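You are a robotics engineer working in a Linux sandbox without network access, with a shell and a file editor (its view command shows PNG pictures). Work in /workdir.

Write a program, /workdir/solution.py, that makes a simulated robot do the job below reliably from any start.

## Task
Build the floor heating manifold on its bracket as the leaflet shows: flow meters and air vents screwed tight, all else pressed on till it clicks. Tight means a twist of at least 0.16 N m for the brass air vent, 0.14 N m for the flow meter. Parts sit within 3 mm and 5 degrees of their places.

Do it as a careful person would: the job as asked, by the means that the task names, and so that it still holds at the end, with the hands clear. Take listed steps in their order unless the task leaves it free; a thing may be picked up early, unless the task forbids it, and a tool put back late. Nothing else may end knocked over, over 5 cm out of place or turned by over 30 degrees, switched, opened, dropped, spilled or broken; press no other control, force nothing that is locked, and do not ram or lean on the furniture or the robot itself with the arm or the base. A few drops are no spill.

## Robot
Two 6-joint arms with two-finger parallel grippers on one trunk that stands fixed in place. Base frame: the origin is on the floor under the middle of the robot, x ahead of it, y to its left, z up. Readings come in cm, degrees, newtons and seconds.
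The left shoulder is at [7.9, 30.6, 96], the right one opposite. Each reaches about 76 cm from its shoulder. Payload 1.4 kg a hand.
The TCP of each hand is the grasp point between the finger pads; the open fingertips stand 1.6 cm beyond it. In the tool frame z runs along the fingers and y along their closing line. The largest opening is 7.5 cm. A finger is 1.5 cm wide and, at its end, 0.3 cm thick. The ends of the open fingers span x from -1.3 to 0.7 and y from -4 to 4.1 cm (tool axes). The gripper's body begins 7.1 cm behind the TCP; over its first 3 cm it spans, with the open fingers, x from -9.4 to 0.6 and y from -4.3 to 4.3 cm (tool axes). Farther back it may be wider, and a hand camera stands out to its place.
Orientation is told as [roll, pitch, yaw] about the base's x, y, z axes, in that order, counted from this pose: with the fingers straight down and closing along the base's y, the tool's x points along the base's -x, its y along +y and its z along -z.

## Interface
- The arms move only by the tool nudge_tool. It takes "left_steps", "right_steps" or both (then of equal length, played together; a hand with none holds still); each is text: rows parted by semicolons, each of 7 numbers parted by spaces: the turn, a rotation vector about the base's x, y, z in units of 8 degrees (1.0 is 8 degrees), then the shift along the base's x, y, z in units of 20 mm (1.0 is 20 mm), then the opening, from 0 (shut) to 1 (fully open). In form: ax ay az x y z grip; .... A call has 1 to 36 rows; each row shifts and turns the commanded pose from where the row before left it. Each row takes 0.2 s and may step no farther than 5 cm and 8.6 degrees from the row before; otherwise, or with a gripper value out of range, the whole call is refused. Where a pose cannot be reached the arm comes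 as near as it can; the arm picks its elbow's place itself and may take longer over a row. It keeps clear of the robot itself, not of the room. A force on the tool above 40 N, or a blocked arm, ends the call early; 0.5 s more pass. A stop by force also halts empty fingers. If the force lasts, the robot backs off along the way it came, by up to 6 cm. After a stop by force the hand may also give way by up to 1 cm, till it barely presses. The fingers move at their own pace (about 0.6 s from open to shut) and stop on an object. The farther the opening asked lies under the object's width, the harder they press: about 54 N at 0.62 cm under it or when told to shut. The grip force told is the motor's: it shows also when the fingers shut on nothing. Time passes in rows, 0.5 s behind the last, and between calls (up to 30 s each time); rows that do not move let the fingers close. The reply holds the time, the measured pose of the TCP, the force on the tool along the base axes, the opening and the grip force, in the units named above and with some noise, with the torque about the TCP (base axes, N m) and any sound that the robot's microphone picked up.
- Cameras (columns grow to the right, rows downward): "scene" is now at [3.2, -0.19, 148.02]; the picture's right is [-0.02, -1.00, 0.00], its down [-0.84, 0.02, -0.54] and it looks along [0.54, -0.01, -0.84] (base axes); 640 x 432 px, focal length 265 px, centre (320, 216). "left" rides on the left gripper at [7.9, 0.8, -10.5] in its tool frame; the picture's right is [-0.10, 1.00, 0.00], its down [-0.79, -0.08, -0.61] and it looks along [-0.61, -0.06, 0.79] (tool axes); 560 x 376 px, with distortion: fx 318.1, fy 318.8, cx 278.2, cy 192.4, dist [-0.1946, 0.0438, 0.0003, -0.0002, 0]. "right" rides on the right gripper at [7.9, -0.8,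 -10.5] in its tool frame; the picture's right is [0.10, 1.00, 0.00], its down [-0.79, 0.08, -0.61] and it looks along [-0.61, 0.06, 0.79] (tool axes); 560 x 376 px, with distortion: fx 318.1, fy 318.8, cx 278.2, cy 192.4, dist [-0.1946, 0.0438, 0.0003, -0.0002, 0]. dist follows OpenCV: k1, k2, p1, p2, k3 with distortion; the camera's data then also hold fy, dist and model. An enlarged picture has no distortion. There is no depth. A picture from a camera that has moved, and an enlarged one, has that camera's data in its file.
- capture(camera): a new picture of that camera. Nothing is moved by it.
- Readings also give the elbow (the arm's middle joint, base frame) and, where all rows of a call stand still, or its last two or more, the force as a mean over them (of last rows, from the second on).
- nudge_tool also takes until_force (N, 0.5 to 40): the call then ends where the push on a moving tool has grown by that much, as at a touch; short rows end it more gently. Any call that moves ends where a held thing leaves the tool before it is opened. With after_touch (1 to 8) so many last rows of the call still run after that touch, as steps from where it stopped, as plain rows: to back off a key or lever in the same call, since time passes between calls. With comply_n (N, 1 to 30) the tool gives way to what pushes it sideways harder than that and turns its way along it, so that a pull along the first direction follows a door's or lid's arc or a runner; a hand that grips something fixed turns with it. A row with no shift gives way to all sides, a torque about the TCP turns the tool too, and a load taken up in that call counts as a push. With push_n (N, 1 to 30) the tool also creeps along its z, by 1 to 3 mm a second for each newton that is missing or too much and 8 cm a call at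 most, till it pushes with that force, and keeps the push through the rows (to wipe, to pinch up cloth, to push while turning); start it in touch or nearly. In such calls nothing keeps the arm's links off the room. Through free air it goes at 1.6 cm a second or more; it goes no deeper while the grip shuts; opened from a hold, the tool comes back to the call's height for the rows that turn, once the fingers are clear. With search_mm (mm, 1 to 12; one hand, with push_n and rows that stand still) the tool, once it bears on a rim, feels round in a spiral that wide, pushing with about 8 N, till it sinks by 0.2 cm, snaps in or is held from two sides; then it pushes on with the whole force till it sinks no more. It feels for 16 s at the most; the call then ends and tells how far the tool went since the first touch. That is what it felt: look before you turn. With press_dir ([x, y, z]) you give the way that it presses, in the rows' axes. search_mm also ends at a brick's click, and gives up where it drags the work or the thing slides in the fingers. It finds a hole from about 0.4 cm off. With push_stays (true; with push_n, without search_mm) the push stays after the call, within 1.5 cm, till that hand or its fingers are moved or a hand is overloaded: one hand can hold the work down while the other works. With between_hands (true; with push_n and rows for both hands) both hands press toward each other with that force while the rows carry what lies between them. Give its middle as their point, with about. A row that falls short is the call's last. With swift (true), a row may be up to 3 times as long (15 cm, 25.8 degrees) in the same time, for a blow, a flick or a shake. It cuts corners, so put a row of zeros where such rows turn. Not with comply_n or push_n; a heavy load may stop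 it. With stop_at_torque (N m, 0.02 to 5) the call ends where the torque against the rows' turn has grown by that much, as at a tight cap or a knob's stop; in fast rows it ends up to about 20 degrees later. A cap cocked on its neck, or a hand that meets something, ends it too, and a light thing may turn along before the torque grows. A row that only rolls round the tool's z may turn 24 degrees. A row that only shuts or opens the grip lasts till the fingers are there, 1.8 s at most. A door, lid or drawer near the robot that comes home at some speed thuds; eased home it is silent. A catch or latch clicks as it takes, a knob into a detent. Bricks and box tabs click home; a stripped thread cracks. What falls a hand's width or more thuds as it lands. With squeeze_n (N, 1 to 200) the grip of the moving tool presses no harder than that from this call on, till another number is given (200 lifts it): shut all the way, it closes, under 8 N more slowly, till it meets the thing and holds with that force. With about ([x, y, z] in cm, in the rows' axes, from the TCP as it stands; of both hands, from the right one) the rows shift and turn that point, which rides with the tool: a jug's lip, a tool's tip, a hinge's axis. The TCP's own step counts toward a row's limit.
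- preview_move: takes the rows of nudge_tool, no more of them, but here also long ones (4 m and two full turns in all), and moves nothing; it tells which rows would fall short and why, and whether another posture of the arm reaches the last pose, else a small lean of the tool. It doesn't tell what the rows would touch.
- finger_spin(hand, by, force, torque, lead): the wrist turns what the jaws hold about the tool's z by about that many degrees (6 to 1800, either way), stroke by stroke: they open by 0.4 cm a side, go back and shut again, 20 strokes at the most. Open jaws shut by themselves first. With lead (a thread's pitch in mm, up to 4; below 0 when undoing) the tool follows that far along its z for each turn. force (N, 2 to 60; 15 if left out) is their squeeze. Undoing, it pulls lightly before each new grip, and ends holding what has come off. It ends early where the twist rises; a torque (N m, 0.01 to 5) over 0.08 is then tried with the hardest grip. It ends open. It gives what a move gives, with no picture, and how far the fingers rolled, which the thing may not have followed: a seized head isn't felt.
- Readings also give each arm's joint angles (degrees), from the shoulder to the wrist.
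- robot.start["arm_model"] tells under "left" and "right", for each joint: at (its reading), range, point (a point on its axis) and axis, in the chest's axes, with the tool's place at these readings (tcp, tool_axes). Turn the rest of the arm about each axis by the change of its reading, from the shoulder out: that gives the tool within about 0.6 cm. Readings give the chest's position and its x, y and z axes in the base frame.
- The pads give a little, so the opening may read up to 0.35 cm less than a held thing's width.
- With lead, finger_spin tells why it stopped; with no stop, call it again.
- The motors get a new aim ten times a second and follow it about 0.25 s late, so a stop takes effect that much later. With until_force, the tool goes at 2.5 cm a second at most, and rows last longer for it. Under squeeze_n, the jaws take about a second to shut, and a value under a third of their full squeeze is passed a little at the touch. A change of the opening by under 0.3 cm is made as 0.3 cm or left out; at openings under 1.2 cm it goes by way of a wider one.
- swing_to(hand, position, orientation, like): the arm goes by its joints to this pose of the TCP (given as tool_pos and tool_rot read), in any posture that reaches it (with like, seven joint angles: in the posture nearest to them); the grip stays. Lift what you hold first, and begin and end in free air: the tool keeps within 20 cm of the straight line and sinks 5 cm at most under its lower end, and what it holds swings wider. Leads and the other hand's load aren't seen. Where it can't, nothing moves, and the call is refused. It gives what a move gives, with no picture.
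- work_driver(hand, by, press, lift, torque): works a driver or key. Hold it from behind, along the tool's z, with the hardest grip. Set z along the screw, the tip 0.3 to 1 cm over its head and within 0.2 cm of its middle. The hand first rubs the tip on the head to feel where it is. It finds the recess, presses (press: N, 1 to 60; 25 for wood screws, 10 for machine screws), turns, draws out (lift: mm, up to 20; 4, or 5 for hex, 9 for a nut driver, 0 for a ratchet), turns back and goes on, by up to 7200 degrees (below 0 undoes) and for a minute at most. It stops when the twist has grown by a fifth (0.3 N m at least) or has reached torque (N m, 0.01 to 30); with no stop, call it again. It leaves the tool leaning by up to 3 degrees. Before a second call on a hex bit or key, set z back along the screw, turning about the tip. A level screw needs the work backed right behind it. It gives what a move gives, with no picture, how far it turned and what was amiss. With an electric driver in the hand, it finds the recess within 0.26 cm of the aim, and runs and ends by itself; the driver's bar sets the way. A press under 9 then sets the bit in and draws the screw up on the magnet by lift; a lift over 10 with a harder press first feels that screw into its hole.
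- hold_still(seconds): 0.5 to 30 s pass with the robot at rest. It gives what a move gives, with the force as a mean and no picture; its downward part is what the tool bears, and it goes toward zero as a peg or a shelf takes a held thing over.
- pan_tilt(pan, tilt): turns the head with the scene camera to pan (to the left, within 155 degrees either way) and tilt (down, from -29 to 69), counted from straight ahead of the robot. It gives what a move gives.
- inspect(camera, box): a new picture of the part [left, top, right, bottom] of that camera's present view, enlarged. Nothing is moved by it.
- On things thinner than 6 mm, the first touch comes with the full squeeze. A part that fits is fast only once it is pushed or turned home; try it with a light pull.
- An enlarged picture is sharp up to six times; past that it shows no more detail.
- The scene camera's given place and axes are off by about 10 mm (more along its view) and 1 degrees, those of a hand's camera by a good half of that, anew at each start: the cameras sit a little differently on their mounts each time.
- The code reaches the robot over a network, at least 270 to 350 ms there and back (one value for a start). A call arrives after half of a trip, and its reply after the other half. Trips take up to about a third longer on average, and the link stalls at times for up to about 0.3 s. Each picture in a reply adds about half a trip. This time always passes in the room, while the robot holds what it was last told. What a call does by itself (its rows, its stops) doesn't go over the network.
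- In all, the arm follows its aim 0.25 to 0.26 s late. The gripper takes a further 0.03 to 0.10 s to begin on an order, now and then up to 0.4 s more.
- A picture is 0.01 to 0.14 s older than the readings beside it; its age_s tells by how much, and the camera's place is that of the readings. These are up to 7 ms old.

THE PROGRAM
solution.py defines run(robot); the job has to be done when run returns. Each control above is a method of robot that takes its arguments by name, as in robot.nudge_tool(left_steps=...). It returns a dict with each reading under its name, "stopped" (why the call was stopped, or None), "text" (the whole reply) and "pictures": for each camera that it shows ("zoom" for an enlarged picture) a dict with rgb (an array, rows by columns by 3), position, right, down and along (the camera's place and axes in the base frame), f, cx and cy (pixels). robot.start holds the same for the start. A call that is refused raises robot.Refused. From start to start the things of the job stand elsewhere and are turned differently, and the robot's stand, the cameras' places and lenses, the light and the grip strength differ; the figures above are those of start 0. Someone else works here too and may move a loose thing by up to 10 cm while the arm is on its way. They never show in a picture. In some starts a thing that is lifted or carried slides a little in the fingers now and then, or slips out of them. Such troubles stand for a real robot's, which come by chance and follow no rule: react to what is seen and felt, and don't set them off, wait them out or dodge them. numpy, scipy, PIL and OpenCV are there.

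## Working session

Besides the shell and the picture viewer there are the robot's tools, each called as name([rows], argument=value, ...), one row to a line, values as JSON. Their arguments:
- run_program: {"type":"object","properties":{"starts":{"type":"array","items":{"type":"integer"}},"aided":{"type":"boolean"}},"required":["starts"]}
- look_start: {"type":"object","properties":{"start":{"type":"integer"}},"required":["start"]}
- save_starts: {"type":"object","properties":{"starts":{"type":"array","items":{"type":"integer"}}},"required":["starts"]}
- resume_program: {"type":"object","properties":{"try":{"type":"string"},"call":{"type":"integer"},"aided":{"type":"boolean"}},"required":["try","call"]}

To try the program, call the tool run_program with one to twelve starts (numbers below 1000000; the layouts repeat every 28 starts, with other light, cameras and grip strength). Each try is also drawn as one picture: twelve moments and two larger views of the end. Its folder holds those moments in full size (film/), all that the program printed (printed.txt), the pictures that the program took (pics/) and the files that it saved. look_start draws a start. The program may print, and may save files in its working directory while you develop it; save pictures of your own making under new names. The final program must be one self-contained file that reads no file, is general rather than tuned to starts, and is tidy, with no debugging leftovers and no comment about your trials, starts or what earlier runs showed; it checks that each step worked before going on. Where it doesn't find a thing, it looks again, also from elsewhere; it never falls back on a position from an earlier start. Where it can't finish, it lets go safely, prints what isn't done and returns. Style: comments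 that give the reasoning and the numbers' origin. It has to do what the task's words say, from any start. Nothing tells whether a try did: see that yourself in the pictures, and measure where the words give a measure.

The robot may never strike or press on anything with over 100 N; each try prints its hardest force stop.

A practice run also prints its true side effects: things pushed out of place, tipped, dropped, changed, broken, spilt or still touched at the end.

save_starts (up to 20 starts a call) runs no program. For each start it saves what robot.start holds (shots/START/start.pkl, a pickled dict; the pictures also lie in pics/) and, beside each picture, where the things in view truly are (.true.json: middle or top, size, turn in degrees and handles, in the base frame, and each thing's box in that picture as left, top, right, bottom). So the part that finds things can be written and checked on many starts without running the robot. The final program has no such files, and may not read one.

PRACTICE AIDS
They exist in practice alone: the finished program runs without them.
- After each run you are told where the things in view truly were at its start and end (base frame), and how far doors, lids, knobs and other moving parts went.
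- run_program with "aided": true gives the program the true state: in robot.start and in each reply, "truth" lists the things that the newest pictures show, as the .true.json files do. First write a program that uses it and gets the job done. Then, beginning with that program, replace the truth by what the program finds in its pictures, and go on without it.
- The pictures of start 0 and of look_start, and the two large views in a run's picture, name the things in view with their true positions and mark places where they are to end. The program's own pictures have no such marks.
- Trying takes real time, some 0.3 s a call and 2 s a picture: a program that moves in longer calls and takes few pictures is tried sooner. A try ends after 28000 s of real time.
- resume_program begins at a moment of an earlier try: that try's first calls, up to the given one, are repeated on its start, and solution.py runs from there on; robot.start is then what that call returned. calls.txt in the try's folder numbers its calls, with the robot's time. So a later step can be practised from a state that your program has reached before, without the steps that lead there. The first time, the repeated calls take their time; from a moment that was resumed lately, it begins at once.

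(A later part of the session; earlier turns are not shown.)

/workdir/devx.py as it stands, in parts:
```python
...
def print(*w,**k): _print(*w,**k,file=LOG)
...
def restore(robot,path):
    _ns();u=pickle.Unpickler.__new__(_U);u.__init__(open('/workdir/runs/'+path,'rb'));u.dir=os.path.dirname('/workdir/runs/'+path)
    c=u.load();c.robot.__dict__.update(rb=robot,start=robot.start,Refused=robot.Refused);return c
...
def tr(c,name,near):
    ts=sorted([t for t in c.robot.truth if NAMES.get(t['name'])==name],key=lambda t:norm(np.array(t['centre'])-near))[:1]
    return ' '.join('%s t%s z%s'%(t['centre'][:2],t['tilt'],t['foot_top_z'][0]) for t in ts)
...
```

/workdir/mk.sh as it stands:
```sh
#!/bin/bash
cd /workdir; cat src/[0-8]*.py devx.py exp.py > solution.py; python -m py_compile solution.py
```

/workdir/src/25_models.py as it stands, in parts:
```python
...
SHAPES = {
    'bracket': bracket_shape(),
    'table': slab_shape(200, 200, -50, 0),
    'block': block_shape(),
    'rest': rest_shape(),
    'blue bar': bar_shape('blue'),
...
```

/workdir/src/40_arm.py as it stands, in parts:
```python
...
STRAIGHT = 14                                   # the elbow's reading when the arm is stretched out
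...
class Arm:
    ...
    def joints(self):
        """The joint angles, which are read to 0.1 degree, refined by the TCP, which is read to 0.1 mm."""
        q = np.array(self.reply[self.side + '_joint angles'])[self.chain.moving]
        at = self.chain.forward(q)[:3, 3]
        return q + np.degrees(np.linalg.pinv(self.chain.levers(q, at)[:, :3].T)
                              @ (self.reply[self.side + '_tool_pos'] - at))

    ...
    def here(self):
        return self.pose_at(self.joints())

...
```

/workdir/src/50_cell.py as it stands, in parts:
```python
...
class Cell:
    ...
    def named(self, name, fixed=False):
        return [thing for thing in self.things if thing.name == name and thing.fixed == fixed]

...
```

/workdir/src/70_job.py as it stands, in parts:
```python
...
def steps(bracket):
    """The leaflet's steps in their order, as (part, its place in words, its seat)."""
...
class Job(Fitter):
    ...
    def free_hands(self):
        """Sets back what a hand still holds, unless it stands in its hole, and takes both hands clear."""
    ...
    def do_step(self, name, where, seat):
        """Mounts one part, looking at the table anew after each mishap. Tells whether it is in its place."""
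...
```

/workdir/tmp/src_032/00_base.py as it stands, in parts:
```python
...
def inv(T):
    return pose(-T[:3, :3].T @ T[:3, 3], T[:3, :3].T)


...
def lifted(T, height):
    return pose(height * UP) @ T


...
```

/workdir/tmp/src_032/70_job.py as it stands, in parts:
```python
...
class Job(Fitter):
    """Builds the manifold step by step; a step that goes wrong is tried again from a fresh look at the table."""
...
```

```bash
cd /workdir && cat src/50_cell.py src/55_survey.py
```

```text
# ---------------------------------------------------------------- the robot at its table

TABLE_TOP = Thing('table', flat([55, 0, TABLE]))
PARKED = {'left': pose([28, 44, 100], attitude(30, 10)), 'right': pose([25, -48, 100], attitude(-40, 10))}


class Cell:
    """The arms and the known things: what the hands' cameras tell of them, and moves that keep clear."""

    def __init__(self, robot):
        self.robot, self.things = robot, []
        self.arms = {side: Arm(robot, side) for side in ('left', 'right')}

    def note(self, *words):
        pass

    def named(self, name, fixed=False):
        return [thing for thing in self.things if thing.name == name and thing.fixed == fixed]

    def obstacles(self, *but):
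        return [TABLE_TOP] + [thing for thing in self.things if thing not in but]

    # ---- the hands' cameras

    def covers(self, arm, T, but, width=None):
        """All that may hide a thing from the camera of a hand at T."""
        to_camera = inv(T @ arm.mount)
        covers = [(finger_shape(width or arm.width()), inv(arm.mount), 0.1)]
        if arm.held and arm.held is not but:
            covers.append((arm.held.shape, inv(arm.mount) @ arm.hold, 0.1))
        return covers + [(thing.shape, to_camera @ thing.pose, 0.0 if thing.fixed else 0.1)
                         for thing in self.things if thing not in (but, arm.held)]

    def see_hand(self, arm, view, q, give=0.0):
        """The hand's true pose by the fixed things in its picture, and its covariance; None if they don't show.
        give is how far (cm) contact may have bent the arm."""
        T, sigma = arm.pose_at(q), np.hypot(1.5 * arm.doubt(q), give * np.array([1, 1, 1, 3, 3, 3]))
        sights = [Sight(view, thing.shape, lambda x, P=thing.pose: inv(nudged(T, x) @ arm.mount) @ P,
                        lambda x, thing=thing: self.covers(arm, nudged(T, x), thing))
                  for thing in self.things if thing.fixed and thing is not arm.held]
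        fit = Fit(sights, sigma)
        self.note('  hand', fit.support, fit.count, fit.x)
        return (nudged(T, fit.x), fit.cov) if fit.support > 0.38 and fit.count > 60 else None

    def locate_hand(self, arm, view, q):
        """Learns the pose of a hand in free air."""
        seen = self.see_hand(arm, view, q)
        if seen:
            arm.learn(q, seen[0], 4 * seen[1] + np.diag([0.02, 0.02, 0.02, 0.05, 0.05, 0.05]) ** 2)

    def locate_thing(self, arm, view, q, thing, play):
        """Learns where a loose thing is, up to play off its noted place. If its height is known, that tells the hand's."""
        if not thing.level:
            self.locate_hand(arm, view, q)
        T, middle, free = arm.pose_at(q), thing.middle(), 0.01 if thing.level else min(play, 0.5)
        fit = Fit([Sight(view, thing.shape, lambda x: inv(nudged(T, x[:6]) @ arm.mount) @ nudged(thing.pose, x[6:], middle),
                         self.covers(arm, T, thing))],
                  np.r_[1.5 * arm.doubt(q), play, play, free, 10 * free, 10 * free, 3 * play if thing.shape.large() else 10 * free])
        self.note('  thing', thing.name, fit.support, fit.count, fit.x)
        if fit.support < 0.45 or fit.count < 20:
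            return False
        if thing.level:
            arm.learn(q, nudged(T, fit.x[:6]), 4 * fit.cov[:6, :6] + np.diag([0.05, 0.05, 0.03, 0.2, 0.2, 0.2]) ** 2)
        fitted = nudged(thing.pose, fit.x[6:], middle)
        seen = arm.pose_at(q) @ inv(nudged(T, fit.x[:6])) @ fitted
        thing.pose = pose(seen[:3, 3], fitted[:3, :3]) if thing.level else seen
        return True

    def check_hold(self, arm, view, q):
        """The fingers hide a part's flanks, so its pose in them is measured anew only where it has plainly slid."""
        hold = arm.hold
        sights = [Sight(view, arm.held.shape, lambda x: inv(arm.mount) @ nudged(hold, x, TOE),
                        self.covers(arm, arm.pose_at(q), arm.held))]
        stays = Fit(sights, [0.02, 0.02, 0.02, 0.2, 0.2, 0.2], search=False)
        slid = Fit(sights, [0.2, 0.05, 0.2, 1, 3, 1])
        if max(stays.support, slid.support) < 0.45:
            slid = Fit(sights, [0.5, 0.05, 0.5, 2, 10, 2])
        moved = slid.support > max(stays.support + 0.05, 0.45)
        self.note('  held', stays.support, slid.support, 'SLID' if moved else '', slid.x)
        arm.hold = nudged(hold, slid.x if moved else stays.x * [0, 1, 0, 1, 0, 1], TOE)

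    def calibrate_mount(self, arm):
        """The fingers show where the camera truly sits on the hand."""
        fit = Fit([Sight(arm.first_view, finger_shape(arm.width()), lambda x: nudged(inv(arm.mount), x))], [0.5] * 3 + [0.6] * 3)
        arm.mount = inv(nudged(inv(arm.mount), fit.x))
        self.note('mount', fit.support, fit.x)

    def calibrate(self, arm, bracket):
        """Three looks at the bracket in differing postures tell most of the arm's errors."""
        side = 1 if arm.side == 'left' else -1
        for x, y, z, azimuth, tilt in ((-8, 10, 17, 30, 35), (-3, 9, 16, 65, 52), (2, 2, 17, 5, 55)):
            self.travel(arm, bracket @ pose([x, side * y, z], attitude(-side * azimuth, tilt)))
            self.locate_hand(arm, *arm.look())

    # ---- moves that keep clear

    def clearance(self, arm, T, but=None):
        """How far the hand at T and what it holds stay from everything else."""
        points = list(hand_points(arm, arm.opening if arm.held is None else arm.width()))
        if arm.held:
            points.append(carry(arm.hold, arm.held.shape.hull()))
        return room(carry(T, np.vstack(points)), self.obstacles(arm.held, but))

    def standoff(self, arm, T, but=None):
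        """A pose some 5 cm from T with a clear way to it: back along the fingers, or as much steeper as is needed."""
        def free(share):
            way = share * UP - (1 - share) * T[:3, 2]
            poses = [pose(length * unit(way)) @ T for length in (2.5, 4, 5.5)]
            return min(ease(arm, poses[-1]) / 2, 1.2, *(self.clearance(arm, P, but) for P in poses)), poses[-1]

        return max(map(free, (0, 0.25, 0.5, 0.75)), key=lambda option: option[0])[1]

    def raised(self, arm, T, height):
        """T at this height at least, drawn back toward the shoulder as far as reach demands."""
        back = unit(np.r_[arm.chain.points[0, :2] - T[:2, 3], 0])
        for pull in range(12):
            higher = pose(pull * back + max(height - T[2, 3], 0) * UP) @ T
            if ease(arm, higher) > 3:
                return higher
        return T

    def route(self, arm, goal):
        """Joint angles for rows to the goal that rise on the way as far as is needed to pass 2 cm clear of everything."""
        start, end = arm.pose_at(arm.goal), arm.within_reach(goal)
        margin = min(2.0, self.clearance(arm, start) - 0.1, self.clearance(arm, goal) - 0.1)
        for height in min(start[2, 3], goal[2, 3]) + np.array([0, 1.5, 3, 4.5, 6, 8, 10, 13, 16, 20]):
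            stops = [arm.goal] + [arm.within_reach(self.raised(arm, T, height)) for T in (start, goal) if T[2, 3] < height] + [end]
            legs = list(zip(stops, stops[1:]))
            if all(self.clearance(arm, arm.pose_at(q)) > margin for a, b in legs for q in arm.swing(a, b, 1.5)):
                break
        return [q for a, b in legs for q in arm.swing(a, b, 2.5 if arm.held else 4.0)]

    def travel(self, arm, goal, rest=3):
        arm.move(self.route(arm, goal), rest)

    def park(self, arm):
        if norm(gap(arm.pose_at(arm.goal), PARKED[arm.side])[:3]) > 5:
            self.travel(arm, PARKED[arm.side], rest=0)

    def make_way_for(self, arm):
        for other in self.arms.values():
            if other is not arm:
                self.park(other)


# ---------------------------------------------------------------- finding what is on the table

# For each kind of thing, their number, and how high its origin stands above the table as delivered: on the bars'
# rest, or sunk in the drilled block. The plainest to see come first.
KIT = {'blue bar': (1, RIBS), 'red bar': (1, RIBS), 'block': (1, 0), 'blue thermometer': (1, 0.2), 'red thermometer': (1, 0.2),
       'valve head': (3, 0), 'air vent': (2, 1.4), 'collar': (3, 0), 'flow meter': (3, 1.4)}
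SURE, LIKELY, FAINT = 0.5, 0.38, 0.2            # merits: things in plain view have 0.5 to 0.9, chance fits up to 0.45
ZONES = ((52, 24, TABLE), (52, -5, TABLE), (52, -34, TABLE))    # the middles of three pictures that cover the table


class Surveyor(Cell):
    """Finds things with the head's camera, and makes sure of the doubtful ones with a hand's."""

    def head_shot(self, point, width):
        """An enlarged picture round a point, about so many cm wide there."""
        box = self.scene.box_round(carry(inv(self.head), point), width)
        return Shot(View(self.robot.inspect(camera='scene', box=box)['pictures']['zoom']), self.head, self.cast)

    def find_bracket(self):
        """The bracket on the level table is the datum: the head camera's pose is corrected to agree with it."""
        shape = SHAPES['bracket']
        rests = [centred(shape, rot([0, 0, yaw]), (TABLE + shape.heart()[2]) * UP) for yaw in range(-40, 41, 4)]
        for pan, y in ((-5, 0), (-5, 25), (-5, -25), (15, 30), (-25, -30)):
            self.robot.pan_tilt(pan=pan, tilt=55)
            self.scene = View(self.robot.capture(camera='scene')['pictures']['scene'])
            self.head, self.cast = self.scene.read, self.scene.rgb.reshape(-1, 3).mean(0)      # a room is grey on the whole
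            shot = self.head_shot([55, y, TABLE], 62)
            found = shot.best(shape, shot.sweep(shape, rests), 3, [0.6, 0.6, 0.6, 0.5, 0.5, 3])
            self.note('bracket', [f[0] for f in found])
            if found and found[0][0] > LIKELY:
                break
        else:
            raise Trouble('the bracket is not in sight')
        _, seen = self.head_shot(shape.middle(found[0][1]), 40).judge(shape, found[0][1], [1, 1, 1, 0.7, 0.7, 1])
        bracket = Thing('bracket', flat([*seen[:2, 3], TABLE], yaw_of(seen)))
        bracket.fixed = True
        self.head = bracket.pose @ inv(seen) @ self.head
        self.things, self.first_shots = [bracket], None
        return bracket.pose

    def occupant(self, name, seat, heights):
        """The part that stands in this seat at one of these heights, or None."""
        shape = SHAPES[name]
        shot = self.head_shot(shape.middle(seat), 44 if shape.large() else 22)
        shot.explain([thing for thing in self.things if thing.fixed], masked=False)
        merit, T = max((shot.judge(shape, lifted(seat, height), [0.15, 0.15, 0.3, 3, 3, 1]) for height in heights),
                       key=lambda found: found[0])
        self.note('occupant', name, merit, gap(T, seat))
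        return Thing(name, T) if merit > LIKELY else None

    def missing(self, name):
        return KIT[name][0] - sum(thing.name == name for thing in self.things)

    def candidates(self, shots, name, rests, sigma):
        """Where things of this kind may be that are not known yet, as (merit, name, pose, shot), the best first."""
        shape, count = SHAPES[name], 2 * self.missing(name) + 4
        found = [(merit, name, T, shot) for shot in shots
                 for merit, T in shot.explain(self.things).best(shape, shot.sweep(shape, rests), count, sigma)]
        return sorted(found, key=lambda candidate: -candidate[0])

    def vacant(self, thing):
        """Whether no known thing is where this one seems to be. Parts may stand in the slabs or seem to."""
        others = [other for other in self.things if thing.shape.slab or not other.shape.slab]
        points = carry(thing.pose, thing.shape.hull() / 2) if thing.shape.slab else thing.middle()[None]
        return room(points, others) > 0.3

    def find_upright(self, shots, name, level):
        """Adds the things of a kind that plainly stand as they were delivered."""
        shape = SHAPES[name]
        yaws = range(-45, 46, 3) if shape.slab else range(30, 151, 3) if shape.large() else [0]
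        rests = [centred(shape, rot([0, 0, yaw]), (TABLE + KIT[name][1] + shape.heart()[2]) * UP) for yaw in yaws]
        for merit, _, T, _ in self.candidates(shots, name, rests, [0.3, 0.3, 0.05, 0.3, 0.3, 2]):
            thing = Thing(name, flat([*T[:2, 3], TABLE + KIT[name][1]], yaw_of(T)), level)
            if merit > (SURE if shape.large() else LIKELY) and self.missing(name) and self.vacant(thing):
                self.things.append(thing)
                self.note('found', name, merit, T[:2, 3], yaw_of(T))

    def go_to_see(self, thing):
        """Takes a hand to where its camera sees the most of a thing. Gives that arm, or None if there is no such place."""
        views = []
        for arm, turn, tilt, distance in product(self.arms.values(), range(-50, 51, 25), (5, 20, 35), (10, 14, 19)):
            ahead = thing.middle() - arm.chain.points[0]
            R = attitude(np.degrees(np.arctan2(ahead[1], ahead[0])) + turn, tilt)
            T = pose(thing.middle() - distance * R @ arm.mount[:3, 2], R)
            if ease(arm, T) > 5 and room(carry(T, np.vstack(hand_points(arm, OPENING))), self.obstacles()) > 2.5:
                covers = self.covers(arm, T, thing, OPENING)
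                seen = Trace(arm.first_view, thing.shape, inv(T @ arm.mount) @ thing.pose, covers).votes.sum()
                views.append((seen * (1 - 0.002 * abs(turn)), arm, T))
        _, arm, T = max(views, key=lambda view: view[0], default=(0, None, None))
        if arm:
            self.make_way_for(arm)
            arm.opening = OPENING
            self.travel(arm, T)
        return arm

    def hand_shot(self, thing):
        """A shot of a thing from close by, with the camera's colours matched to the head's on the bare table."""
        arm = self.go_to_see(thing)
        if arm is None:
            return None
        view, q = arm.look()
        self.locate_hand(arm, view, q)
        camera = arm.pose_at(q) @ arm.mount
        shot = Shot(view, camera, self.cast, [Thing('fingers', arm.pose_at(q), shape=finger_shape(arm.width()))])
        table = shot.explain(self.things).colour_at(self.bare)
        if table is not None:
            shot.colours = colour_maps(view, self.cast * table / self.green)
        return shot

    def examine(self, far, name, T):
        """One picture tells neither how far off a part is nor which way it points: a hand's adds that, or refutes it."""
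        shape = SHAPES[name]
        near = self.hand_shot(Thing(name, T))
        if near is None:
            return
        heart, ticks = carry(T, shape.heart()), np.arange(-3, 4) * 0.3
        sideways = lattice(ticks, ticks)
        along = np.arange(-4, 4.1, 0.35)[:, None] * unit(heart - far.camera[:3, 3])
        along = (lattice(ticks[1:-1], ticks[1:-1])[:, None] + along).reshape(-1, 3)
        guesses = []
        for R in attitudes(shape):
            for first, P in far.guesses(shape, [centred(shape, R, heart)], sideways):
                guesses += [(first * second, Q) for second, Q in near.guesses(shape, [P], along)]
        found = [(merit * far.judge(shape, P, [0.3, 0.3, 0, 1, 1, 1])[0], merit, P)
                 for merit, P in near.best(shape, guesses, 8, [0.3, 0.3, 0.6, 6, 6, 6], alike=6)]
        both, merit, T = max(found, key=lambda fit: fit[0], default=(0, 0, T))
        self.note('examined', name, both, merit, shape.middle(T), lean_of(T), [(round(f[0], 2), round(lean_of(f[2]))) for f in found])
        thing = Thing(name, T if shape.large() else spun(T))
        if merit > LIKELY - 0.05 and self.vacant(thing):
            # It must rest on something: what is left of a gap or an overlap is the cameras' error.
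            over = room(carry(T, shape.hull()), [other for other in self.obstacles() if other.shape.slab])
            thing.pose = lifted(thing.pose, -over * (abs(over) < 0.6))
            self.things.append(thing)

    def search(self, shots):
        """Looks for the missing parts in these shots, however they lie, and examines the likeliest places."""
        found, tried = [], []
        for name in filter(self.missing, KIT):
            shape = SHAPES[name]
            rests = [centred(shape, R, (TABLE + (5 if shape.large() else 2.5)) * UP) for R in attitudes(shape)]
            found += [] if shape.slab else self.candidates(shots, name, rests, [0.3, 0.3, 0.3, 6, 6, 6])
        for _, name, T, shot in sorted(found, key=lambda candidate: -candidate[0]):
            places = [place for kind, place in tried if kind == name]
            if self.missing(name) and len(places) < 3 + self.missing(name) and all(
                    norm(SHAPES[name].middle(T) - place) > 2.5 for place in places):
                merit, T = shot.explain(self.things).judge(SHAPES[name], T, [0.1, 0.1, 0, 1, 1, 1])
                self.note('candidate', name, merit, SHAPES[name].middle(T), lean_of(T))
                if merit > SURE and SHAPES[name].large():       # its length tells how far off it is
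                    self.things.append(Thing(name, T))
                elif merit > FAINT:
                    tried.append((name, SHAPES[name].middle(T)))
                    self.examine(shot, name, T)

    def survey(self, wanted=None):
        """Drops the loose things that are no longer seen where they were, and finds all that are missing. If that
        leaves no part of the wanted kind, the hands look over the table too."""
        for arm in self.arms.values():
            self.park(arm)
        shots, first = [self.head_shot(zone, 58) for zone in ZONES], self.first_shots is None
        for thing in [thing for thing in self.things if thing.name in KIT and not (thing.fixed or thing.caught)]:
            shot = max(shots, key=lambda shot: shot.margin(thing.middle()))
            shot.explain([other for other in self.things if other is not thing], masked=False)
            merit, T = shot.judge(thing.shape, thing.pose, [0.25, 0.25, 0, 1, 1, 1])
            if merit < (SURE if thing.shape.large() else LIKELY):
                self.things.remove(thing)
                self.note('gone', thing.name, merit, thing.pose[:2, 3])
            elif thing.level:
                thing.pose = flat([*T[:2, 3], thing.pose[2, 3]], yaw_of(T))
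        for name in filter(self.missing, KIT):
            if first or SHAPES[name].large():
                self.find_upright(shots, name, level=first or SHAPES[name].slab)
        bars = self.named('blue bar') + self.named('red bar')
        if first and len(bars) == 2:            # their rest lies under them, for the most part hidden
            self.things.append(Thing('rest', flat([*(bars[0].pose + bars[1].pose)[:2, 3] / 2, TABLE], yaw_of(bars[0].pose))))
        spots = lattice(*map(np.arange, *REACH)) + TABLE * UP
        bare = np.max([shot.explain(self.things).bare(spots) for shot in shots], axis=0) > 0.5
        self.bare, self.leeway = spots[bare], cKDTree(spots[~bare]).query(spots[bare])[0]
        self.green = shots[1].colour_at(self.bare)
        for shot, earlier in zip(shots, self.first_shots or ()):
            shot.discount(earlier)
        self.search(shots)
        self.first_shots = self.first_shots or [shot.explain(self.things) for shot in shots]
        for zone in ZONES:
            if wanted and not self.named(wanted):
                self.search(list(filter(None, [self.hand_shot(Thing(wanted, pose(zone) @ pose([5, 0, 3])))])))
```

```bash
cd /workdir && cat src/60_fitter.py
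```

```text
# ---------------------------------------------------------------- taking a part and bringing it to its place

# Heights of a part's foot over its seat: from clear up it is free of everything, at rim it stands if it misses its
# hole, below throat it is surely in, and at loose it lies before it is pressed or screwed home. Then its weight in N.
Fitting = namedtuple('Fitting', 'clear rim throat loose weight', defaults=[0.0])
FITTINGS = {
    'blue bar': Fitting(2.2, 2.2, 1.55, 0.2, 5.5),
    'red bar': Fitting(2.2, 2.2, 1.55, 0.2, 5.5),
    'flow meter': Fitting(0.8, 0.8, 0.63, 0.53),
    'air vent': Fitting(0.8, 0.8, 0.63, 0.53),
    'collar': Fitting(5.2, 3.8, 3.25, 0.0),
    'valve head': Fitting(1.15, 1.15, 0.75, 0.3),
    'blue thermometer': Fitting(2.0, 2.0, 1.55, 0.4),
    'red thermometer': Fitting(2.0, 2.0, 1.55, 0.4),
}
# The grips to turn the threaded parts by: deep enough for the pads not to roll off when they slip.
THREADED = {'flow meter': [Grip(1.0, 0.55, 2.54, 28)], 'air vent': [Grip(2.1, 0.8, 3.24, 27), Grip(3.0, 0.8, 3.24, 27)]}
THREAD = 1080                                   # degrees from loose to home
TIGHT = 0.22                                    # N m: a good third more than is asked for the vents
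WRIST_TORQUE = 4.0                              # N m; much more, and the wrist lags so far that it counts as blocked

Plan = namedtuple('Plan', 'merit arm thing grip tilt take_azimuth set_azimuth end_azimuth')
Stroke = namedtuple('Stroke', 'merit arm grip tilt first last')


def sweep_from(comfort, start):
    """The azimuth up to which the hand can turn clockwise from AZIMUTHS[start], by 120 degrees at most."""
    end = start
    while end > max(0, start - 16) and comfort[end - 1] > 0.2:
        end -= 1
    return AZIMUTHS[end]


def regripped(place, plan):
    """The place, spun about the part's axis by as much as the plan turns the part."""
    return place @ flat([0, 0, 0], plan.set_azimuth - plan.take_azimuth)


class Fitter(Surveyor):
    """The skills that the job is made of."""

    def settings(self, arm, grip, things, seat):
        """The tilts at which this arm can set one of these like things into the seat, and their rows of comforts."""
        name = things[0].name
        sets = comforts(arm, seat, grip, FITTINGS[name].clear + 1.0, self.obstacles(*things) + [Thing(name, seat)]
                        + [thing for thing in things if not thing.stands_in(seat)])
        return TILTS[sets.any(1)], sets[sets.any(1)]

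    def plans(self, arm, grip, things, seat):
        """The ways for this arm to bring one of these like things to the seat with this grip."""
        tilts, sets = self.settings(arm, grip, things, seat)
        for thing in sorted(things, key=lambda thing: norm(thing.pose[:3, 3] - arm.chain.points[0])) if len(tilts) else ():
            takes, puts = comforts(arm, thing.pose, grip, 2.5, self.obstacles(), tilts), sets
            one_heading = thing.shape.large() or thing.stands_in(seat)
            if one_heading:
                takes = puts = np.minimum(takes, sets)
            # Among equals, take the middle of what is possible; to start a thread, leave room to turn.
            takes, puts = (c + 0.2 * cv2.GaussianBlur(c, (0, 0), 1.5) * (c > 0) for c in (takes, puts))
            plans = []
            for tilt, take, put, comfort in zip(tilts, takes, puts, sets):
                ends = np.array([sweep_from(comfort, k) for k in range(len(AZIMUTHS))])
                put = put * (0.4 + 0.6 * np.minimum((AZIMUTHS - ends) / 75, 1) if thing.name in THREADED else 1)
                if take.any() and put.any():
                    plans.append(Plan(min(take.max(), put.max()) - 0.004 * abs(tilt - 40), arm, thing, grip, tilt,
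                                      AZIMUTHS[(put if one_heading else take).argmax()], AZIMUTHS[put.argmax()],
                                      ends[put.argmax()]))
            yield from sorted(plans, key=lambda plan: -plan.merit)[:1]

    def plan(self, things, seat):
        """The first way that is comfortable, or else the best one; None if there is none."""
        best = None
        for arm in sorted(self.arms.values(), key=lambda arm: norm(things[0].pose[:3, 3] - arm.chain.points[0])):
            for plan in (plan for grip in GRIPS[things[0].name] for plan in self.plans(arm, grip, things, seat)):
                if plan.merit > 0.8:
                    return plan
                if not best or plan.merit > best.merit:
                    best = plan
        return best

    def settle(self, arm, goal, point, within=0.15):
        """Goes straight to the goal; each move scatters by a millimetre, so it tries till this point is near enough."""
        for _ in range(4):
            arm.move(arm.straight(goal, 0.8))
            miss = carry(arm.here(), point) - carry(goal, point)
            if max(norm(miss[:2]), abs(miss[2])) < within:
                break

    def grasp(self, arm, thing, grip):
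        arm.hand(0, grip.squeeze)
        self.note('  width', arm.width())
        if not -0.5 < arm.width() - grip.width < 0.25:
            raise Trouble('the fingers shut to %.1f cm on the %s' % (arm.width(), thing.name))

    def find_again(self, arm, view, q, thing, play):
        if not (self.locate_thing(arm, view, q, thing, play) or self.locate_thing(arm, view, q, thing, 3 * play)):
            raise Trouble('the %s is not where it was' % thing.name)

    def take(self, plan):
        """Closes in on a part in three steps, with a look at each, and grips it."""
        self.note('plan', plan.merit, plan.arm.side, plan.thing.name, plan.thing.pose[:2, 3], lean_of(plan.thing.pose), plan.grip[:3], *plan[4:])
        arm, thing, grip = plan.arm, plan.thing, plan.grip

        def at():
            return grip_pose(thing.pose, grip, plan.take_azimuth, plan.tilt)

        self.make_way_for(arm)
        arm.opening, arm.squeeze = opening_for(grip.width), 200
        self.travel(arm, self.standoff(arm, at(), thing))
        self.find_again(arm, *arm.look(), thing, 0.4)
        arm.move(arm.straight(lifted(at(), 1.0), 1.5), rest=3)
        self.find_again(arm, *arm.look(), thing, 0.2)
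        for _ in range(3):
            self.settle(arm, at(), TOE)
            view, q = arm.look(thing)
            self.find_again(arm, view, q, thing, 0.2)
            miss = carry(arm.pose_at(q), TOE) - carry(at(), TOE)
            if norm(miss[:2]) < 0.25 and abs(miss[2]) < 0.17:
                break
        hold = inv(arm.pose_at(q)) @ thing.pose
        self.grasp(arm, thing, grip)
        hold[1, 3] -= carry(hold @ grip.frame, grip.height * UP)[1]         # the fingers have centred it
        arm.held, arm.hold, thing.level = thing, hold, False

    def lift(self, arm):
        arm.load, arm.held.aloft = FITTINGS[arm.held.name].weight, True
        arm.move(arm.toward(lifted(arm.here(), 2.5), 1.0), rest=0)

    def align(self, arm, seat, height):
        """Brings the held part over its seat, and looks till both the part and the hand are where they should be."""
        for _ in range(4):
            self.settle(arm, lifted(seat, height) @ inv(arm.hold), arm.hold[:3, 3])
            view, q = arm.look()
            self.check_hold(arm, view, q)
            self.locate_hand(arm, view, q)
            off = gap(arm.here() @ arm.hold, lifted(seat, height))
            self.note('  off', off)
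            if norm(off[:2]) < 0.15 and abs(off[2]) < 0.3 and norm(off[3:5]) < 1.2:
                break

    def lower(self, arm, seat, height):
        arm.follow(arm.straight(lifted(seat, height) @ inv(arm.hold), 0.4))

    def gauge(self, arm, seat):
        """How far the held part is off its seat, while it touches there."""
        view, q = arm.look()
        self.check_hold(arm, view, q)
        seen = self.see_hand(arm, view, q, give=0.2)
        off = gap((seen[0] if seen else arm.here()) @ arm.hold, seat)
        self.note('  gauge', off, 'by joints', gap(arm.here() @ arm.hold, seat)[:3], arm.force())
        return off

    def felt(self, arm, seat):
        """The seat moved sideways to where the joints feel the part in its hole: aimed there, nothing jams."""
        return pose(np.r_[gap(arm.here() @ arm.hold, seat)[:2], 0]) @ seat

    def sink(self, arm, seat, aim):
        """Lowers the held part into its hole, aiming so far beside it. If it bears on the rim, it is led round a
        spiral. Gives the seat as felt, or None if it did not go in."""
        fitting = FITTINGS[arm.held.name]
        aimed = pose(aim) @ lifted(seat, fitting.throat - 0.1)
        self.lower(arm, aimed, 0)
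        for radii in ([], 0.1 + 0.017 * np.arange(30)):
            spots = [rot([0, 0, 36 * k]) @ [radius, 0, 0] for k, radius in enumerate(radii)] + [np.zeros(3)]
            arm.follow([arm.within_reach(pose(spot) @ aimed @ inv(arm.hold)) for spot in spots], push=(0, 0, -2))
            off = self.gauge(arm, seat)
            if off[2] < fitting.throat and norm(off[:2]) < 0.45:
                for height in (fitting.loose + 0.6, fitting.loose - 0.1)[fitting.throat < fitting.loose + 0.8:]:
                    self.lower(arm, self.felt(arm, seat), height)
                return self.felt(arm, seat)

    def enter(self, arm, seat):
        """Brings the held part into its hole from above. The camera is least sure of its distance, so after a miss
        the part is lifted and aimed a little nearer or farther."""
        for shift in (0, -0.15, 0.15, -0.3, 0.3, 0):
            aim = shift * unit(arm.pose_at(arm.goal)[:3, 2] * [1, 1, 0])
            self.align(arm, pose(aim) @ seat, FITTINGS[arm.held.name].rim + 0.45)
            felt = self.sink(arm, seat, aim)
            if felt is not None:
                return felt
        raise Trouble('the %s does not go in' % arm.held.name)

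    def holds(self, arm, seat, height):
        """Whether the part stays down when the hand rises by 7 mm, which pulls with about 5 N."""
        self.lower(arm, seat, height + 0.7)
        stays = self.gauge(arm, seat)[2] < height + 0.25
        if stays:
            self.lower(arm, seat, height)
        return stays

    def start_thread(self, arm, seat, felt, angle):
        """Turns the part that lies in its hole while pushing lightly, till its thread has caught."""
        loose = FITTINGS[arm.held.name].loose
        for _ in range(3):
            turned = [felt @ flat([0, 0, loose - 0.1], a) for a in np.arange(0, angle - 1, -7.5)]
            arm.follow([arm.within_reach(T @ inv(arm.hold)) for T in turned], push=(0, 0, -4))
            if self.holds(arm, felt @ flat([0, 0, 0], angle), loose):
                arm.held.caught = True
                return
            arm.move([arm.within_reach(lifted(T, 0.9) @ inv(arm.hold)) for T in turned[::-1]])
            felt = self.enter(arm, seat)
        raise Trouble('the thread of the %s does not catch' % arm.held.name)

    def push_for(self, arm, down):
        """A push with this downward part, leant along the fingers as far as the weak wrist needs."""
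        lever = arm.chain.forward(arm.goal)[:3, 2] * 0.21       # from the wrist's pitch joint to the fingertips, m
        ahead = max(0.0, (down * norm(lever[:2]) - WRIST_TORQUE) / -lever[2])
        return np.r_[ahead * unit(lever[:2]), -down]

    def press(self, arm, seat):
        """Pushes the held part harder and harder till it clicks, but stays under the robot's force stop of 40 N.
        It is wriggled meanwhile, so that neither it nor the joints stick."""
        arm.load, home = 0.0, lifted(seat, FITTINGS[arm.held.name].loose - 0.1)
        twist = 0 if arm.held.shape.large() else 3.5
        wriggle = [arm.within_reach(nudged(home, np.r_[0, 0, 0, turn]) @ inv(arm.hold)) for turn in
                   ((1, 0, twist), (0, 1, 0), (-1, 0, -twist), (0, -1, 0), (0, 0, 0))]
        for force in range(0, 50, 5):
            arm.follow(wriggle if force > 5 else wriggle[-1:], push=self.push_for(arm, force), rest=1)
            self.note('  push', force, gap(arm.here() @ arm.hold, seat)[:3], arm.force(), arm.heard)
            if arm.clicked() or norm(arm.force()) > 32:
                break
        arm.follow(wriggle[-1:])
        if not (arm.clicked() or self.holds(arm, seat, 0.0)):
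            self.lower(arm, home, 0)
            raise Trouble('the %s does not click' % arm.held.name)
        arm.held.caught = True

    def release(self, arm, opening):
        thing, arm.held, arm.load = arm.held, None, 0.0
        arm.hand(opening)
        arm.move(arm.toward(lifted(arm.pose_at(arm.goal), 0.8), 1.0), rest=0)
        arm.move(arm.toward(self.standoff(arm, arm.pose_at(arm.goal), thing)), rest=3)

    def put(self, arm, T):
        """Sets the held part down at pose T, where it need not enter anything, and lets go."""
        thing = arm.held
        self.lift(arm)
        self.travel(arm, lifted(T, 2.5) @ inv(arm.hold))
        self.align(arm, T, 1.2)
        self.lower(arm, T, -0.1)
        thing.pose, thing.aloft = T if thing.shape.large() else spun(T), False
        self.release(arm, opening_for(arm.width()))
        self.find_again(arm, *arm.look(), thing, 0.6)

    def in_place(self, arm, thing):
        """Whether this hand's camera sees a thing at the bracket at its noted pose."""
        view, q = arm.look()
        self.locate_hand(arm, view, q)
        T = arm.pose_at(q)
        _, fit = refit(view, T @ arm.mount, thing.shape, thing.pose, [0.1, 0.1, 0.3, 0.5, 0.5, 0], self.covers(arm, T, thing))
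        self.note('  inspect', thing.name, fit.support, fit.count, fit.x)
        return fit.support > 0.4 and norm(fit.x[:3]) < 0.4

    def inspect(self, arm, thing):
        """Makes sure of a mounted part: from where the hand has let go of it, or else from elsewhere."""
        if not (arm and self.in_place(arm, thing)):
            arm = self.go_to_see(thing)
            if not (arm and self.in_place(arm, thing)):
                thing.caught = False
                raise Trouble('the %s is not in its place' % thing.name)

    # ---- threads: the wrist cannot roll about an upright axis this far out, so the whole hand swings round the part

    def arc(self, arm, foot, grip, tilt, first, last):
        return [arm.within_reach(grip_pose(foot, grip, azimuth, tilt))
                for azimuth in np.linspace(first, last, int(abs(last - first) / 8) + 2)[1:]]

    def best_stroke(self, thing, foot, handy):
        """The grip that allows the widest swing; the arm that is already there counts a little more."""
        strokes = []
        for arm, grip in product(self.arms.values(), THREADED[thing.name]):
            for tilt, comfort in zip(TILTS, comforts(arm, foot, grip, 0.8, self.obstacles(), looking=False)):
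                for k in np.flatnonzero(comfort > 0.2):
                    last = sweep_from(comfort, k)
                    least = comfort[(AZIMUTHS >= last) & (AZIMUTHS <= AZIMUTHS[k])].min()
                    merit = (AZIMUTHS[k] - last) * (1 + least) * (1.2 if arm is handy else 1) - 0.3 * abs(tilt - 45)
                    strokes.append(Stroke(merit, arm, grip, tilt, AZIMUTHS[k], last))
        stroke = max(strokes, key=lambda stroke: stroke.merit, default=None)
        if not stroke or stroke.first - stroke.last < 20:
            raise Trouble('no hand can turn the %s' % thing.name)
        return stroke

    def turn(self, thing, foot, stroke, last, **options):
        """Grips a part, swings round it to the azimuth last and lets go. Gives the azimuth reached, and whether
        the twist stopped the swing."""
        _, arm, grip, tilt, first, _ = stroke
        self.settle(arm, grip_pose(foot, grip, first, tilt), TOE, 0.25)
        self.grasp(arm, thing, grip)
        stopped = False
        try:
            arm.follow(self.arc(arm, foot, grip, tilt, first, last), **options)
        except Trouble as trouble:
            if 'torque' not in str(trouble):
                raise
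            stopped = True
        reached = np.degrees(np.arctan2(*(inv(foot) @ arm.here())[1::-1, 2]))
        self.note('  turned', first - reached, stopped, arm.twist(foot[:3, 3]), arm.width())
        arm.hand(opening_for(grip.width))
        return reached, stopped

    def screw(self, thing, seat, handy):
        """Turns a started thread home, till two strokes running are stopped by the twist. Gives the arm that did it."""
        foot = lifted(seat, FITTINGS[thing.name].loose / 2)
        _, arm, grip, tilt, first, last = stroke = self.best_stroke(thing, foot, handy)
        self.note('  stroke', arm.side, grip[0], tilt, first, last)
        self.make_way_for(arm)
        arm.opening = opening_for(grip.width)
        middle = (first + last) / 2
        self.travel(arm, self.standoff(arm, grip_pose(foot, grip, middle, tilt), thing))
        self.locate_hand(arm, *arm.look())
        arm.move(arm.straight(grip_pose(lifted(foot, 0.8), grip, middle, tilt), 1.5))
        self.locate_hand(arm, *arm.look())
        arm.move(self.arc(arm, lifted(foot, 0.8), grip, tilt, middle, first))
        self.locate_hand(arm, *arm.look())
        turned, stops = 0, 0
        while stops < 2:
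            if turned > 1.5 * THREAD:
                raise Trouble('the %s does not get tight' % thing.name)
            reached, stopped = self.turn(thing, foot, stroke, last, stop_at_torque=TIGHT)
            turned, stops = turned + max(first - reached, 20), stops + 1 if stopped else 0
            arm.move(self.arc(arm, foot, grip, tilt, reached, first), rest=0)
        # A stop lets the hand recoil, which may ease the thread. So the last stroke is a plain one: its squeeze
        # lets the pads slip at about 0.35 N m, twice what is asked and still gentle.
        reached, _ = self.turn(thing, foot, stroke, max(last, first - 35))
        arm.move(self.arc(arm, foot, grip, tilt, reached, middle), rest=0)
        self.release(arm, opening_for(grip.width))
        return arm
```

```bash
cd /workdir && cat exp.py; echo ------; cat sm.sh sec.sh pk.py; ls runs | tail -30; ls runs/033_start2 | head -30
```

```text
def go(robot):
    c=restore(robot,'032_start4/ck_7.pkl');c.robot.n=459
    l=[l for l in pickle.load(open('/workdir/tmp/l459.pkl','rb'))][0]
    arm=c.arms['right'];arm.reply=c.robot.hold_still(seconds=.5);c.arms['left'].reply=arm.reply
    arm.aim,arm.goal,arm.way=l['aim'],l['q'],l['way'];arm.bias=arm.aim-arm.goal-DRAG*arm.way;arm.opening=5.4
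    arm.learn(l['q'],l['T'],np.eye(6)*1e-4)
    P=min((P for n,P,f in l['things'] if n in('valve head',)),key=lambda P:P[2,2]);th=Thing('valve head',P)
    c.things=[t for t in c.things if norm(t.pose[:2,3]-[42.7,-28.9])>2]+[th]
    g=GRIPS['valve head'][1];arm.hold=inv(arm.here())@P;c.grasp(arm,th,g);arm.held=th
    li=Arm.listen
    def listen(self,r): print('TEXT',r['text'],r['stopped'],sorted(r));return li(self,r)
    Arm.listen=listen
    T=c.steps[10][2]@flat([0,0,0],37.5)
    c.lift(arm);r=c.route(arm,lifted(T,2.35)@inv(arm.hold));print(np.array(r)[::3].round());arm.move(r,3)
------
#!/bin/bash
# sm.sh run  -> troubles and failed steps of all starts of a run
for d in /workdir/runs/$1_start*; do echo "## $(basename $d) $(grep -c ^DONE $d/log.txt) done"; grep -vE '^\[[0-9]+ [0-9]+\]|^CHECK|^DONE|PRESS|TRUTH|^=== |SAID \[.heard|torque grew|^ +\[[01]\., |^LEFT|SAID.*left the tool' $d/log.txt | uniq -c | sed -E 's/; the commanded pose is now the measured one//; s/^ +1 //' | cut -c1-${2:-170}; done
#!/bin/bash
# sec.sh run_folder step [n] [w] -> printed lines of one step
awk -v k="$2" '/^=== STEP/{p=($3==k)} p' /workdir/runs/$1/log.txt | grep -vE " found |^ +\[0\., [01]\., [01]\., 0\.\],$" | sed -E 's/Grip\(height=([0-9.]+).*/G\1/; s/  +/ /g; s/\[ /[/g' | cut -c1-${4:-140} | head -${3:-80}
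"""pk.py run_folder cols scale call... : montage of the pictures taken by these calls (hand pictures turned upright)"""
import sys,glob,re,numpy as np,cv2
from PIL import Image
def picmap(run):
    calls=[int(l.split()[0]) for l in open(f'/workdir/runs/{run}/calls.txt') if re.search(r' (capture|inspect)\b',l)]
    files=[f for f in sorted(glob.glob(f'/workdir/runs/{run}/pics/*.png'),key=lambda f:int(f.split('/')[-1].split('_')[0])) if not f.split('/')[-1].startswith('000')]
    return dict(zip(calls[-len(files):],files))
if __name__=='__main__':
    run,cols,scale=sys.argv[1],int(sys.argv[2]),float(sys.argv[3]);m=picmap(run);ims=[]
    for a in sys.argv[4:]:
        r=run
        if ':' in a: r,a=a.split(':');m=picmap(r)
        f=m[int(a)];im=np.array(Image.open(f).convert('RGB'))
        if 'left' in f or 'right' in f: im=im[::-1,::-1]
        im=cv2.resize(np.clip(im*1.25,0,255).astype(np.uint8),None,fx=scale,fy=scale,interpolation=cv2.INTER_AREA if scale<1 else cv2.INTER_CUBIC)
        cv2.putText(im,a,(4,16),0,.55,(255,255,0),2);ims.append(im)
    h=max(i.shape[0] for i in ims);w=max(i.shape[1] for i in ims)
    M=np.zeros((h*((len(ims)+cols-1)//cols),w*cols,3),np.uint8)
    for k,i in enumerate(ims): M[k//cols*h:k//cols*h+i.shape[0],k%cols*w:k%cols*w+i.shape[1]]=i
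    Image.fromarray(M).save('/workdir/tmp/m.png')
028_start7
028_start9
030_start11
030_start13
031_start0
031_start1
031_start11
031_start13
031_start15
031_start16
031_start3
031_start6
032_start15
032_start16
032_start2
032_start4
032_start7
032_start8
033_start10
033_start12
033_start15
033_start16
033_start2
033_start4
033_start5
033_start7
033_start8
033_start9
034_start4
035_start4
blob_28bd9ba7dc1a.npy
blob_33bfe172365e.npy
blob_34c74ad24283.npy
blob_391ddc9bd370.npy
blob_4ffd380d0c52.npy
blob_69ab500460bb.npy
blob_97231d96514a.npy
blob_a0f346a369e2.npy
blob_b4327214a254.npy
blob_f529d7817880.npy
blob_f91bb9f14548.npy
blob_fb47c559839f.npy
calls.txt
ck_0.pkl
ck_1.pkl
ck_prep.pkl
film
film.png
log.txt
looks.pkl
pics
printed.txt
solution.py
```

```bash
cd /workdir && grep -n "CHECKPOINT\|STEP\|FAILED\|DONE\|SAID" runs/033_start2/log.txt | head -30; sed -n 50,75p runs/033_start2/calls.txt | cut -c1-200
```

```text
26:CHECKPOINT prep 21
27:=== STEP 0 blue bar front rail
47:   [48] SAID ['heard: snap']
51:DONE 0 blue bar 79 s [52.5, -0.7] t0 z76.7
52:CHECKPOINT 0 53
53:=== STEP 1 red bar rear rail
59:   [62] SAID ['heard: thud', 'stopped in row 14 (left hand): the held thing left the tool; the commanded pose is now the measured one']
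214:FAILED 1 red bar 566 s [50.6, 22.1] t90 z76.4
215:CHECKPOINT 1 182
50 114.7 s nudge_tool
51 115.9 s nudge_tool
52 118.1 s nudge_tool
53 118.4 s capture
54 124.6 s nudge_tool
55 124.9 s capture
56 127.5 s nudge_tool
57 127.8 s capture
58 129.8 s nudge_tool
59 130.0 s inspect
60 131.5 s nudge_tool
61 133.1 s nudge_tool
62 137.1 s nudge_tool
63 138.1 s nudge_tool
64 139.2 s nudge_tool
65 140.5 s nudge_tool
66 142.7 s nudge_tool
67 146.2 s nudge_tool
68 146.4 s inspect
69 147.3 s inspect
70 147.8 s inspect
71 148.3 s inspect
72 167.8 s nudge_tool
73 168.1 s capture
74 173.3 s nudge_tool
75 173.6 s capture
```

```bash
cd /workdir && sed -n 53,62p runs/033_start2/log.txt | cut -c1-200; cat > exp.py <<'E'
_do=Job.do_step
def _do_step(self,name,where,seat):
    i=[k for k,s in enumerate(self.steps) if s[2] is seat][0]
    print('=== STEP',i,name,where);t0=self.robot.t
    ok=_do(self,name,where,seat)
    print('DONE' if ok else 'FAILED',i,name,'%.0f s'%(self.robot.t-t0),tr(self,name,seat[:3,3]))
    return ok
Job.do_step=_do_step
def go(robot):
    c=restore(robot,'033_start2/ck_0.pkl');c.robot.n=62
    for a in c.arms.values():
        a.reply=robot.start;a.limits=a.chain.limits+[1,-1];a.limits[2,0]=STRAIGHT+1
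    for t in c.things:
        t.aloft=False;t.shape=SHAPES[t.name]
    arm=c.arms['left'];arm.aim=arm.goal=arm.joints();arm.bias,arm.way=np.zeros(6),np.zeros(6)
    th=c.named('red bar')[0];th.level=False;th.aloft=True;arm.held=th;arm.hold=inv(arm.here())@lifted(th.pose,5);arm.opening=0
    name,where,seat=c.steps[1];c.mishap=(name,seat);c.free_hands()
    for _ in range(2):
        if c.do_step(*c.steps[1]): break
E
./mk.sh
```

```text
=== STEP 1 red bar rear rail
[53 118] plan 0.86 left red bar [47.77 31.43] 0.0 (3.35, 0.2, 2.56) 50 -45.0 -45.0 -52.5
[55 125]   thing red bar 0.77 638 [-0.   -0.05 -0.04  0.01 -0.11 -0.02  0.01  0.32  0.   -0.    0.01  0.39]
[57 128]   thing red bar 0.79 638 [-0.03 -0.02  0.02  0.06 -0.14  0.01  0.02  0.04 -0.   -0.01  0.02 -0.07]
[59 130]   thing red bar 0.72 547 [ 0.   -0.01  0.01  0.07 -0.11 -0.01 -0.    0.02 -0.   -0.01  0.02  0.05]
[60 132]   width 2.56
   [62] SAID ['heard: thud', 'stopped in row 14 (left hand): the held thing left the tool; the commanded pose is now the measured one']
red bar, rear rail: left arm stopped in row 14 (left hand): the held thing left the tool; the commanded pose is now the measured one
[68 146] occupant red bar 0.11 [ 0.14  0.12 -0.58  0.56 -6.31  0.44]
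[71 146] candidate red bar 0.74 [48.29 22.51 78.5 ] 89.28
```

resume_program(try="033_start2", call=62, aided=true)

```text
start 2: the program ran to its end; ended at 267 s after 65 calls; force stops 0; side effects: none; picture: runs/036_start2/film.png
truly, at the start (base frame, cm): red flow bar middle [48.6, 31.2, 78.3], turned -3.0 degrees; blue return bar middle [48.2, 23.2, 78.3], turned -3.0 degrees; flow meter middle [67.2, -21.6, 78.6], turned -91.0 degrees; flow meter middle [67.1, -27.6, 78.6], turned -91.0 degrees; flow meter middle [67.0, -33.6, 78.6], turned -91.0 degrees; red locking collar middle [42.3, 12.3, 74.9], turned -120.0 degrees; red locking collar middle [43.1, 4.8, 74.9], turned -106.0 degrees; red locking collar middle [42.4, -11.0, 74.9], turned -99.0 degrees; brass air vent middle [61.2, -21.5, 78.3], turned -91.0 degrees; brass air vent middle [61.0, -33.5, 78.3], turned -91.0 degrees; white valve head middle [45.7, -22.6, 76.7], turned -112.0 degrees; white valve head middle [45.4, -29.5, 76.7], turned -112.0 degrees; white valve head middle [42.9, -38.0, 76.7], turned -79.0 degrees; red thermometer middle [54.7, -21.4, 75.8], turned -91.0 degrees; blue thermometer middle [54.5, -33.4, 75.8], turned -91.0 degrees; bar rest middle [49.1, 27.2, 75.3], turned -93.0 degrees
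truly, at the end (base frame, cm): red flow bar middle [62.5, -0.7, 84.3], turned -90.0 degrees; blue return bar middle [52.5, -0.7, 80.3], turned -90.0 degrees; flow meter middle [67.2, -21.6, 78.6], turned -91.0 degrees; flow meter middle [67.1, -27.6, 78.6], turned -91.0 degrees; flow meter middle [67.0, -33.6, 78.6], turned -91.0 degrees; red locking collar middle [42.3, 12.3, 74.9], turned -120.0 degrees; red locking collar middle [43.1, 4.8, 74.9], turned -106.0 degrees; red locking collar middle [42.4, -11.0, 74.9], turned -99.0 degrees; brass air vent middle [61.2, -21.5, 78.3], turned -91.0 degrees; brass air vent middle [61.0, -33.5, 78.3], turned -91.0 degrees; white valve head middle [45.7, -22.6, 76.7], turned -112.0 degrees; white valve head middle [45.4, -29.5, 76.7], turned -112.0 degrees; white valve head middle [42.9, -38.0, 76.7], turned -79.0 degrees; red thermometer middle [54.7, -21.4, 75.8], turned -91.0 degrees; blue thermometer middle [54.5, -33.4, 75.8], turned -91.0 degrees; bar rest middle [49.2, 27.2, 75.3], turned -93.0 degrees
```

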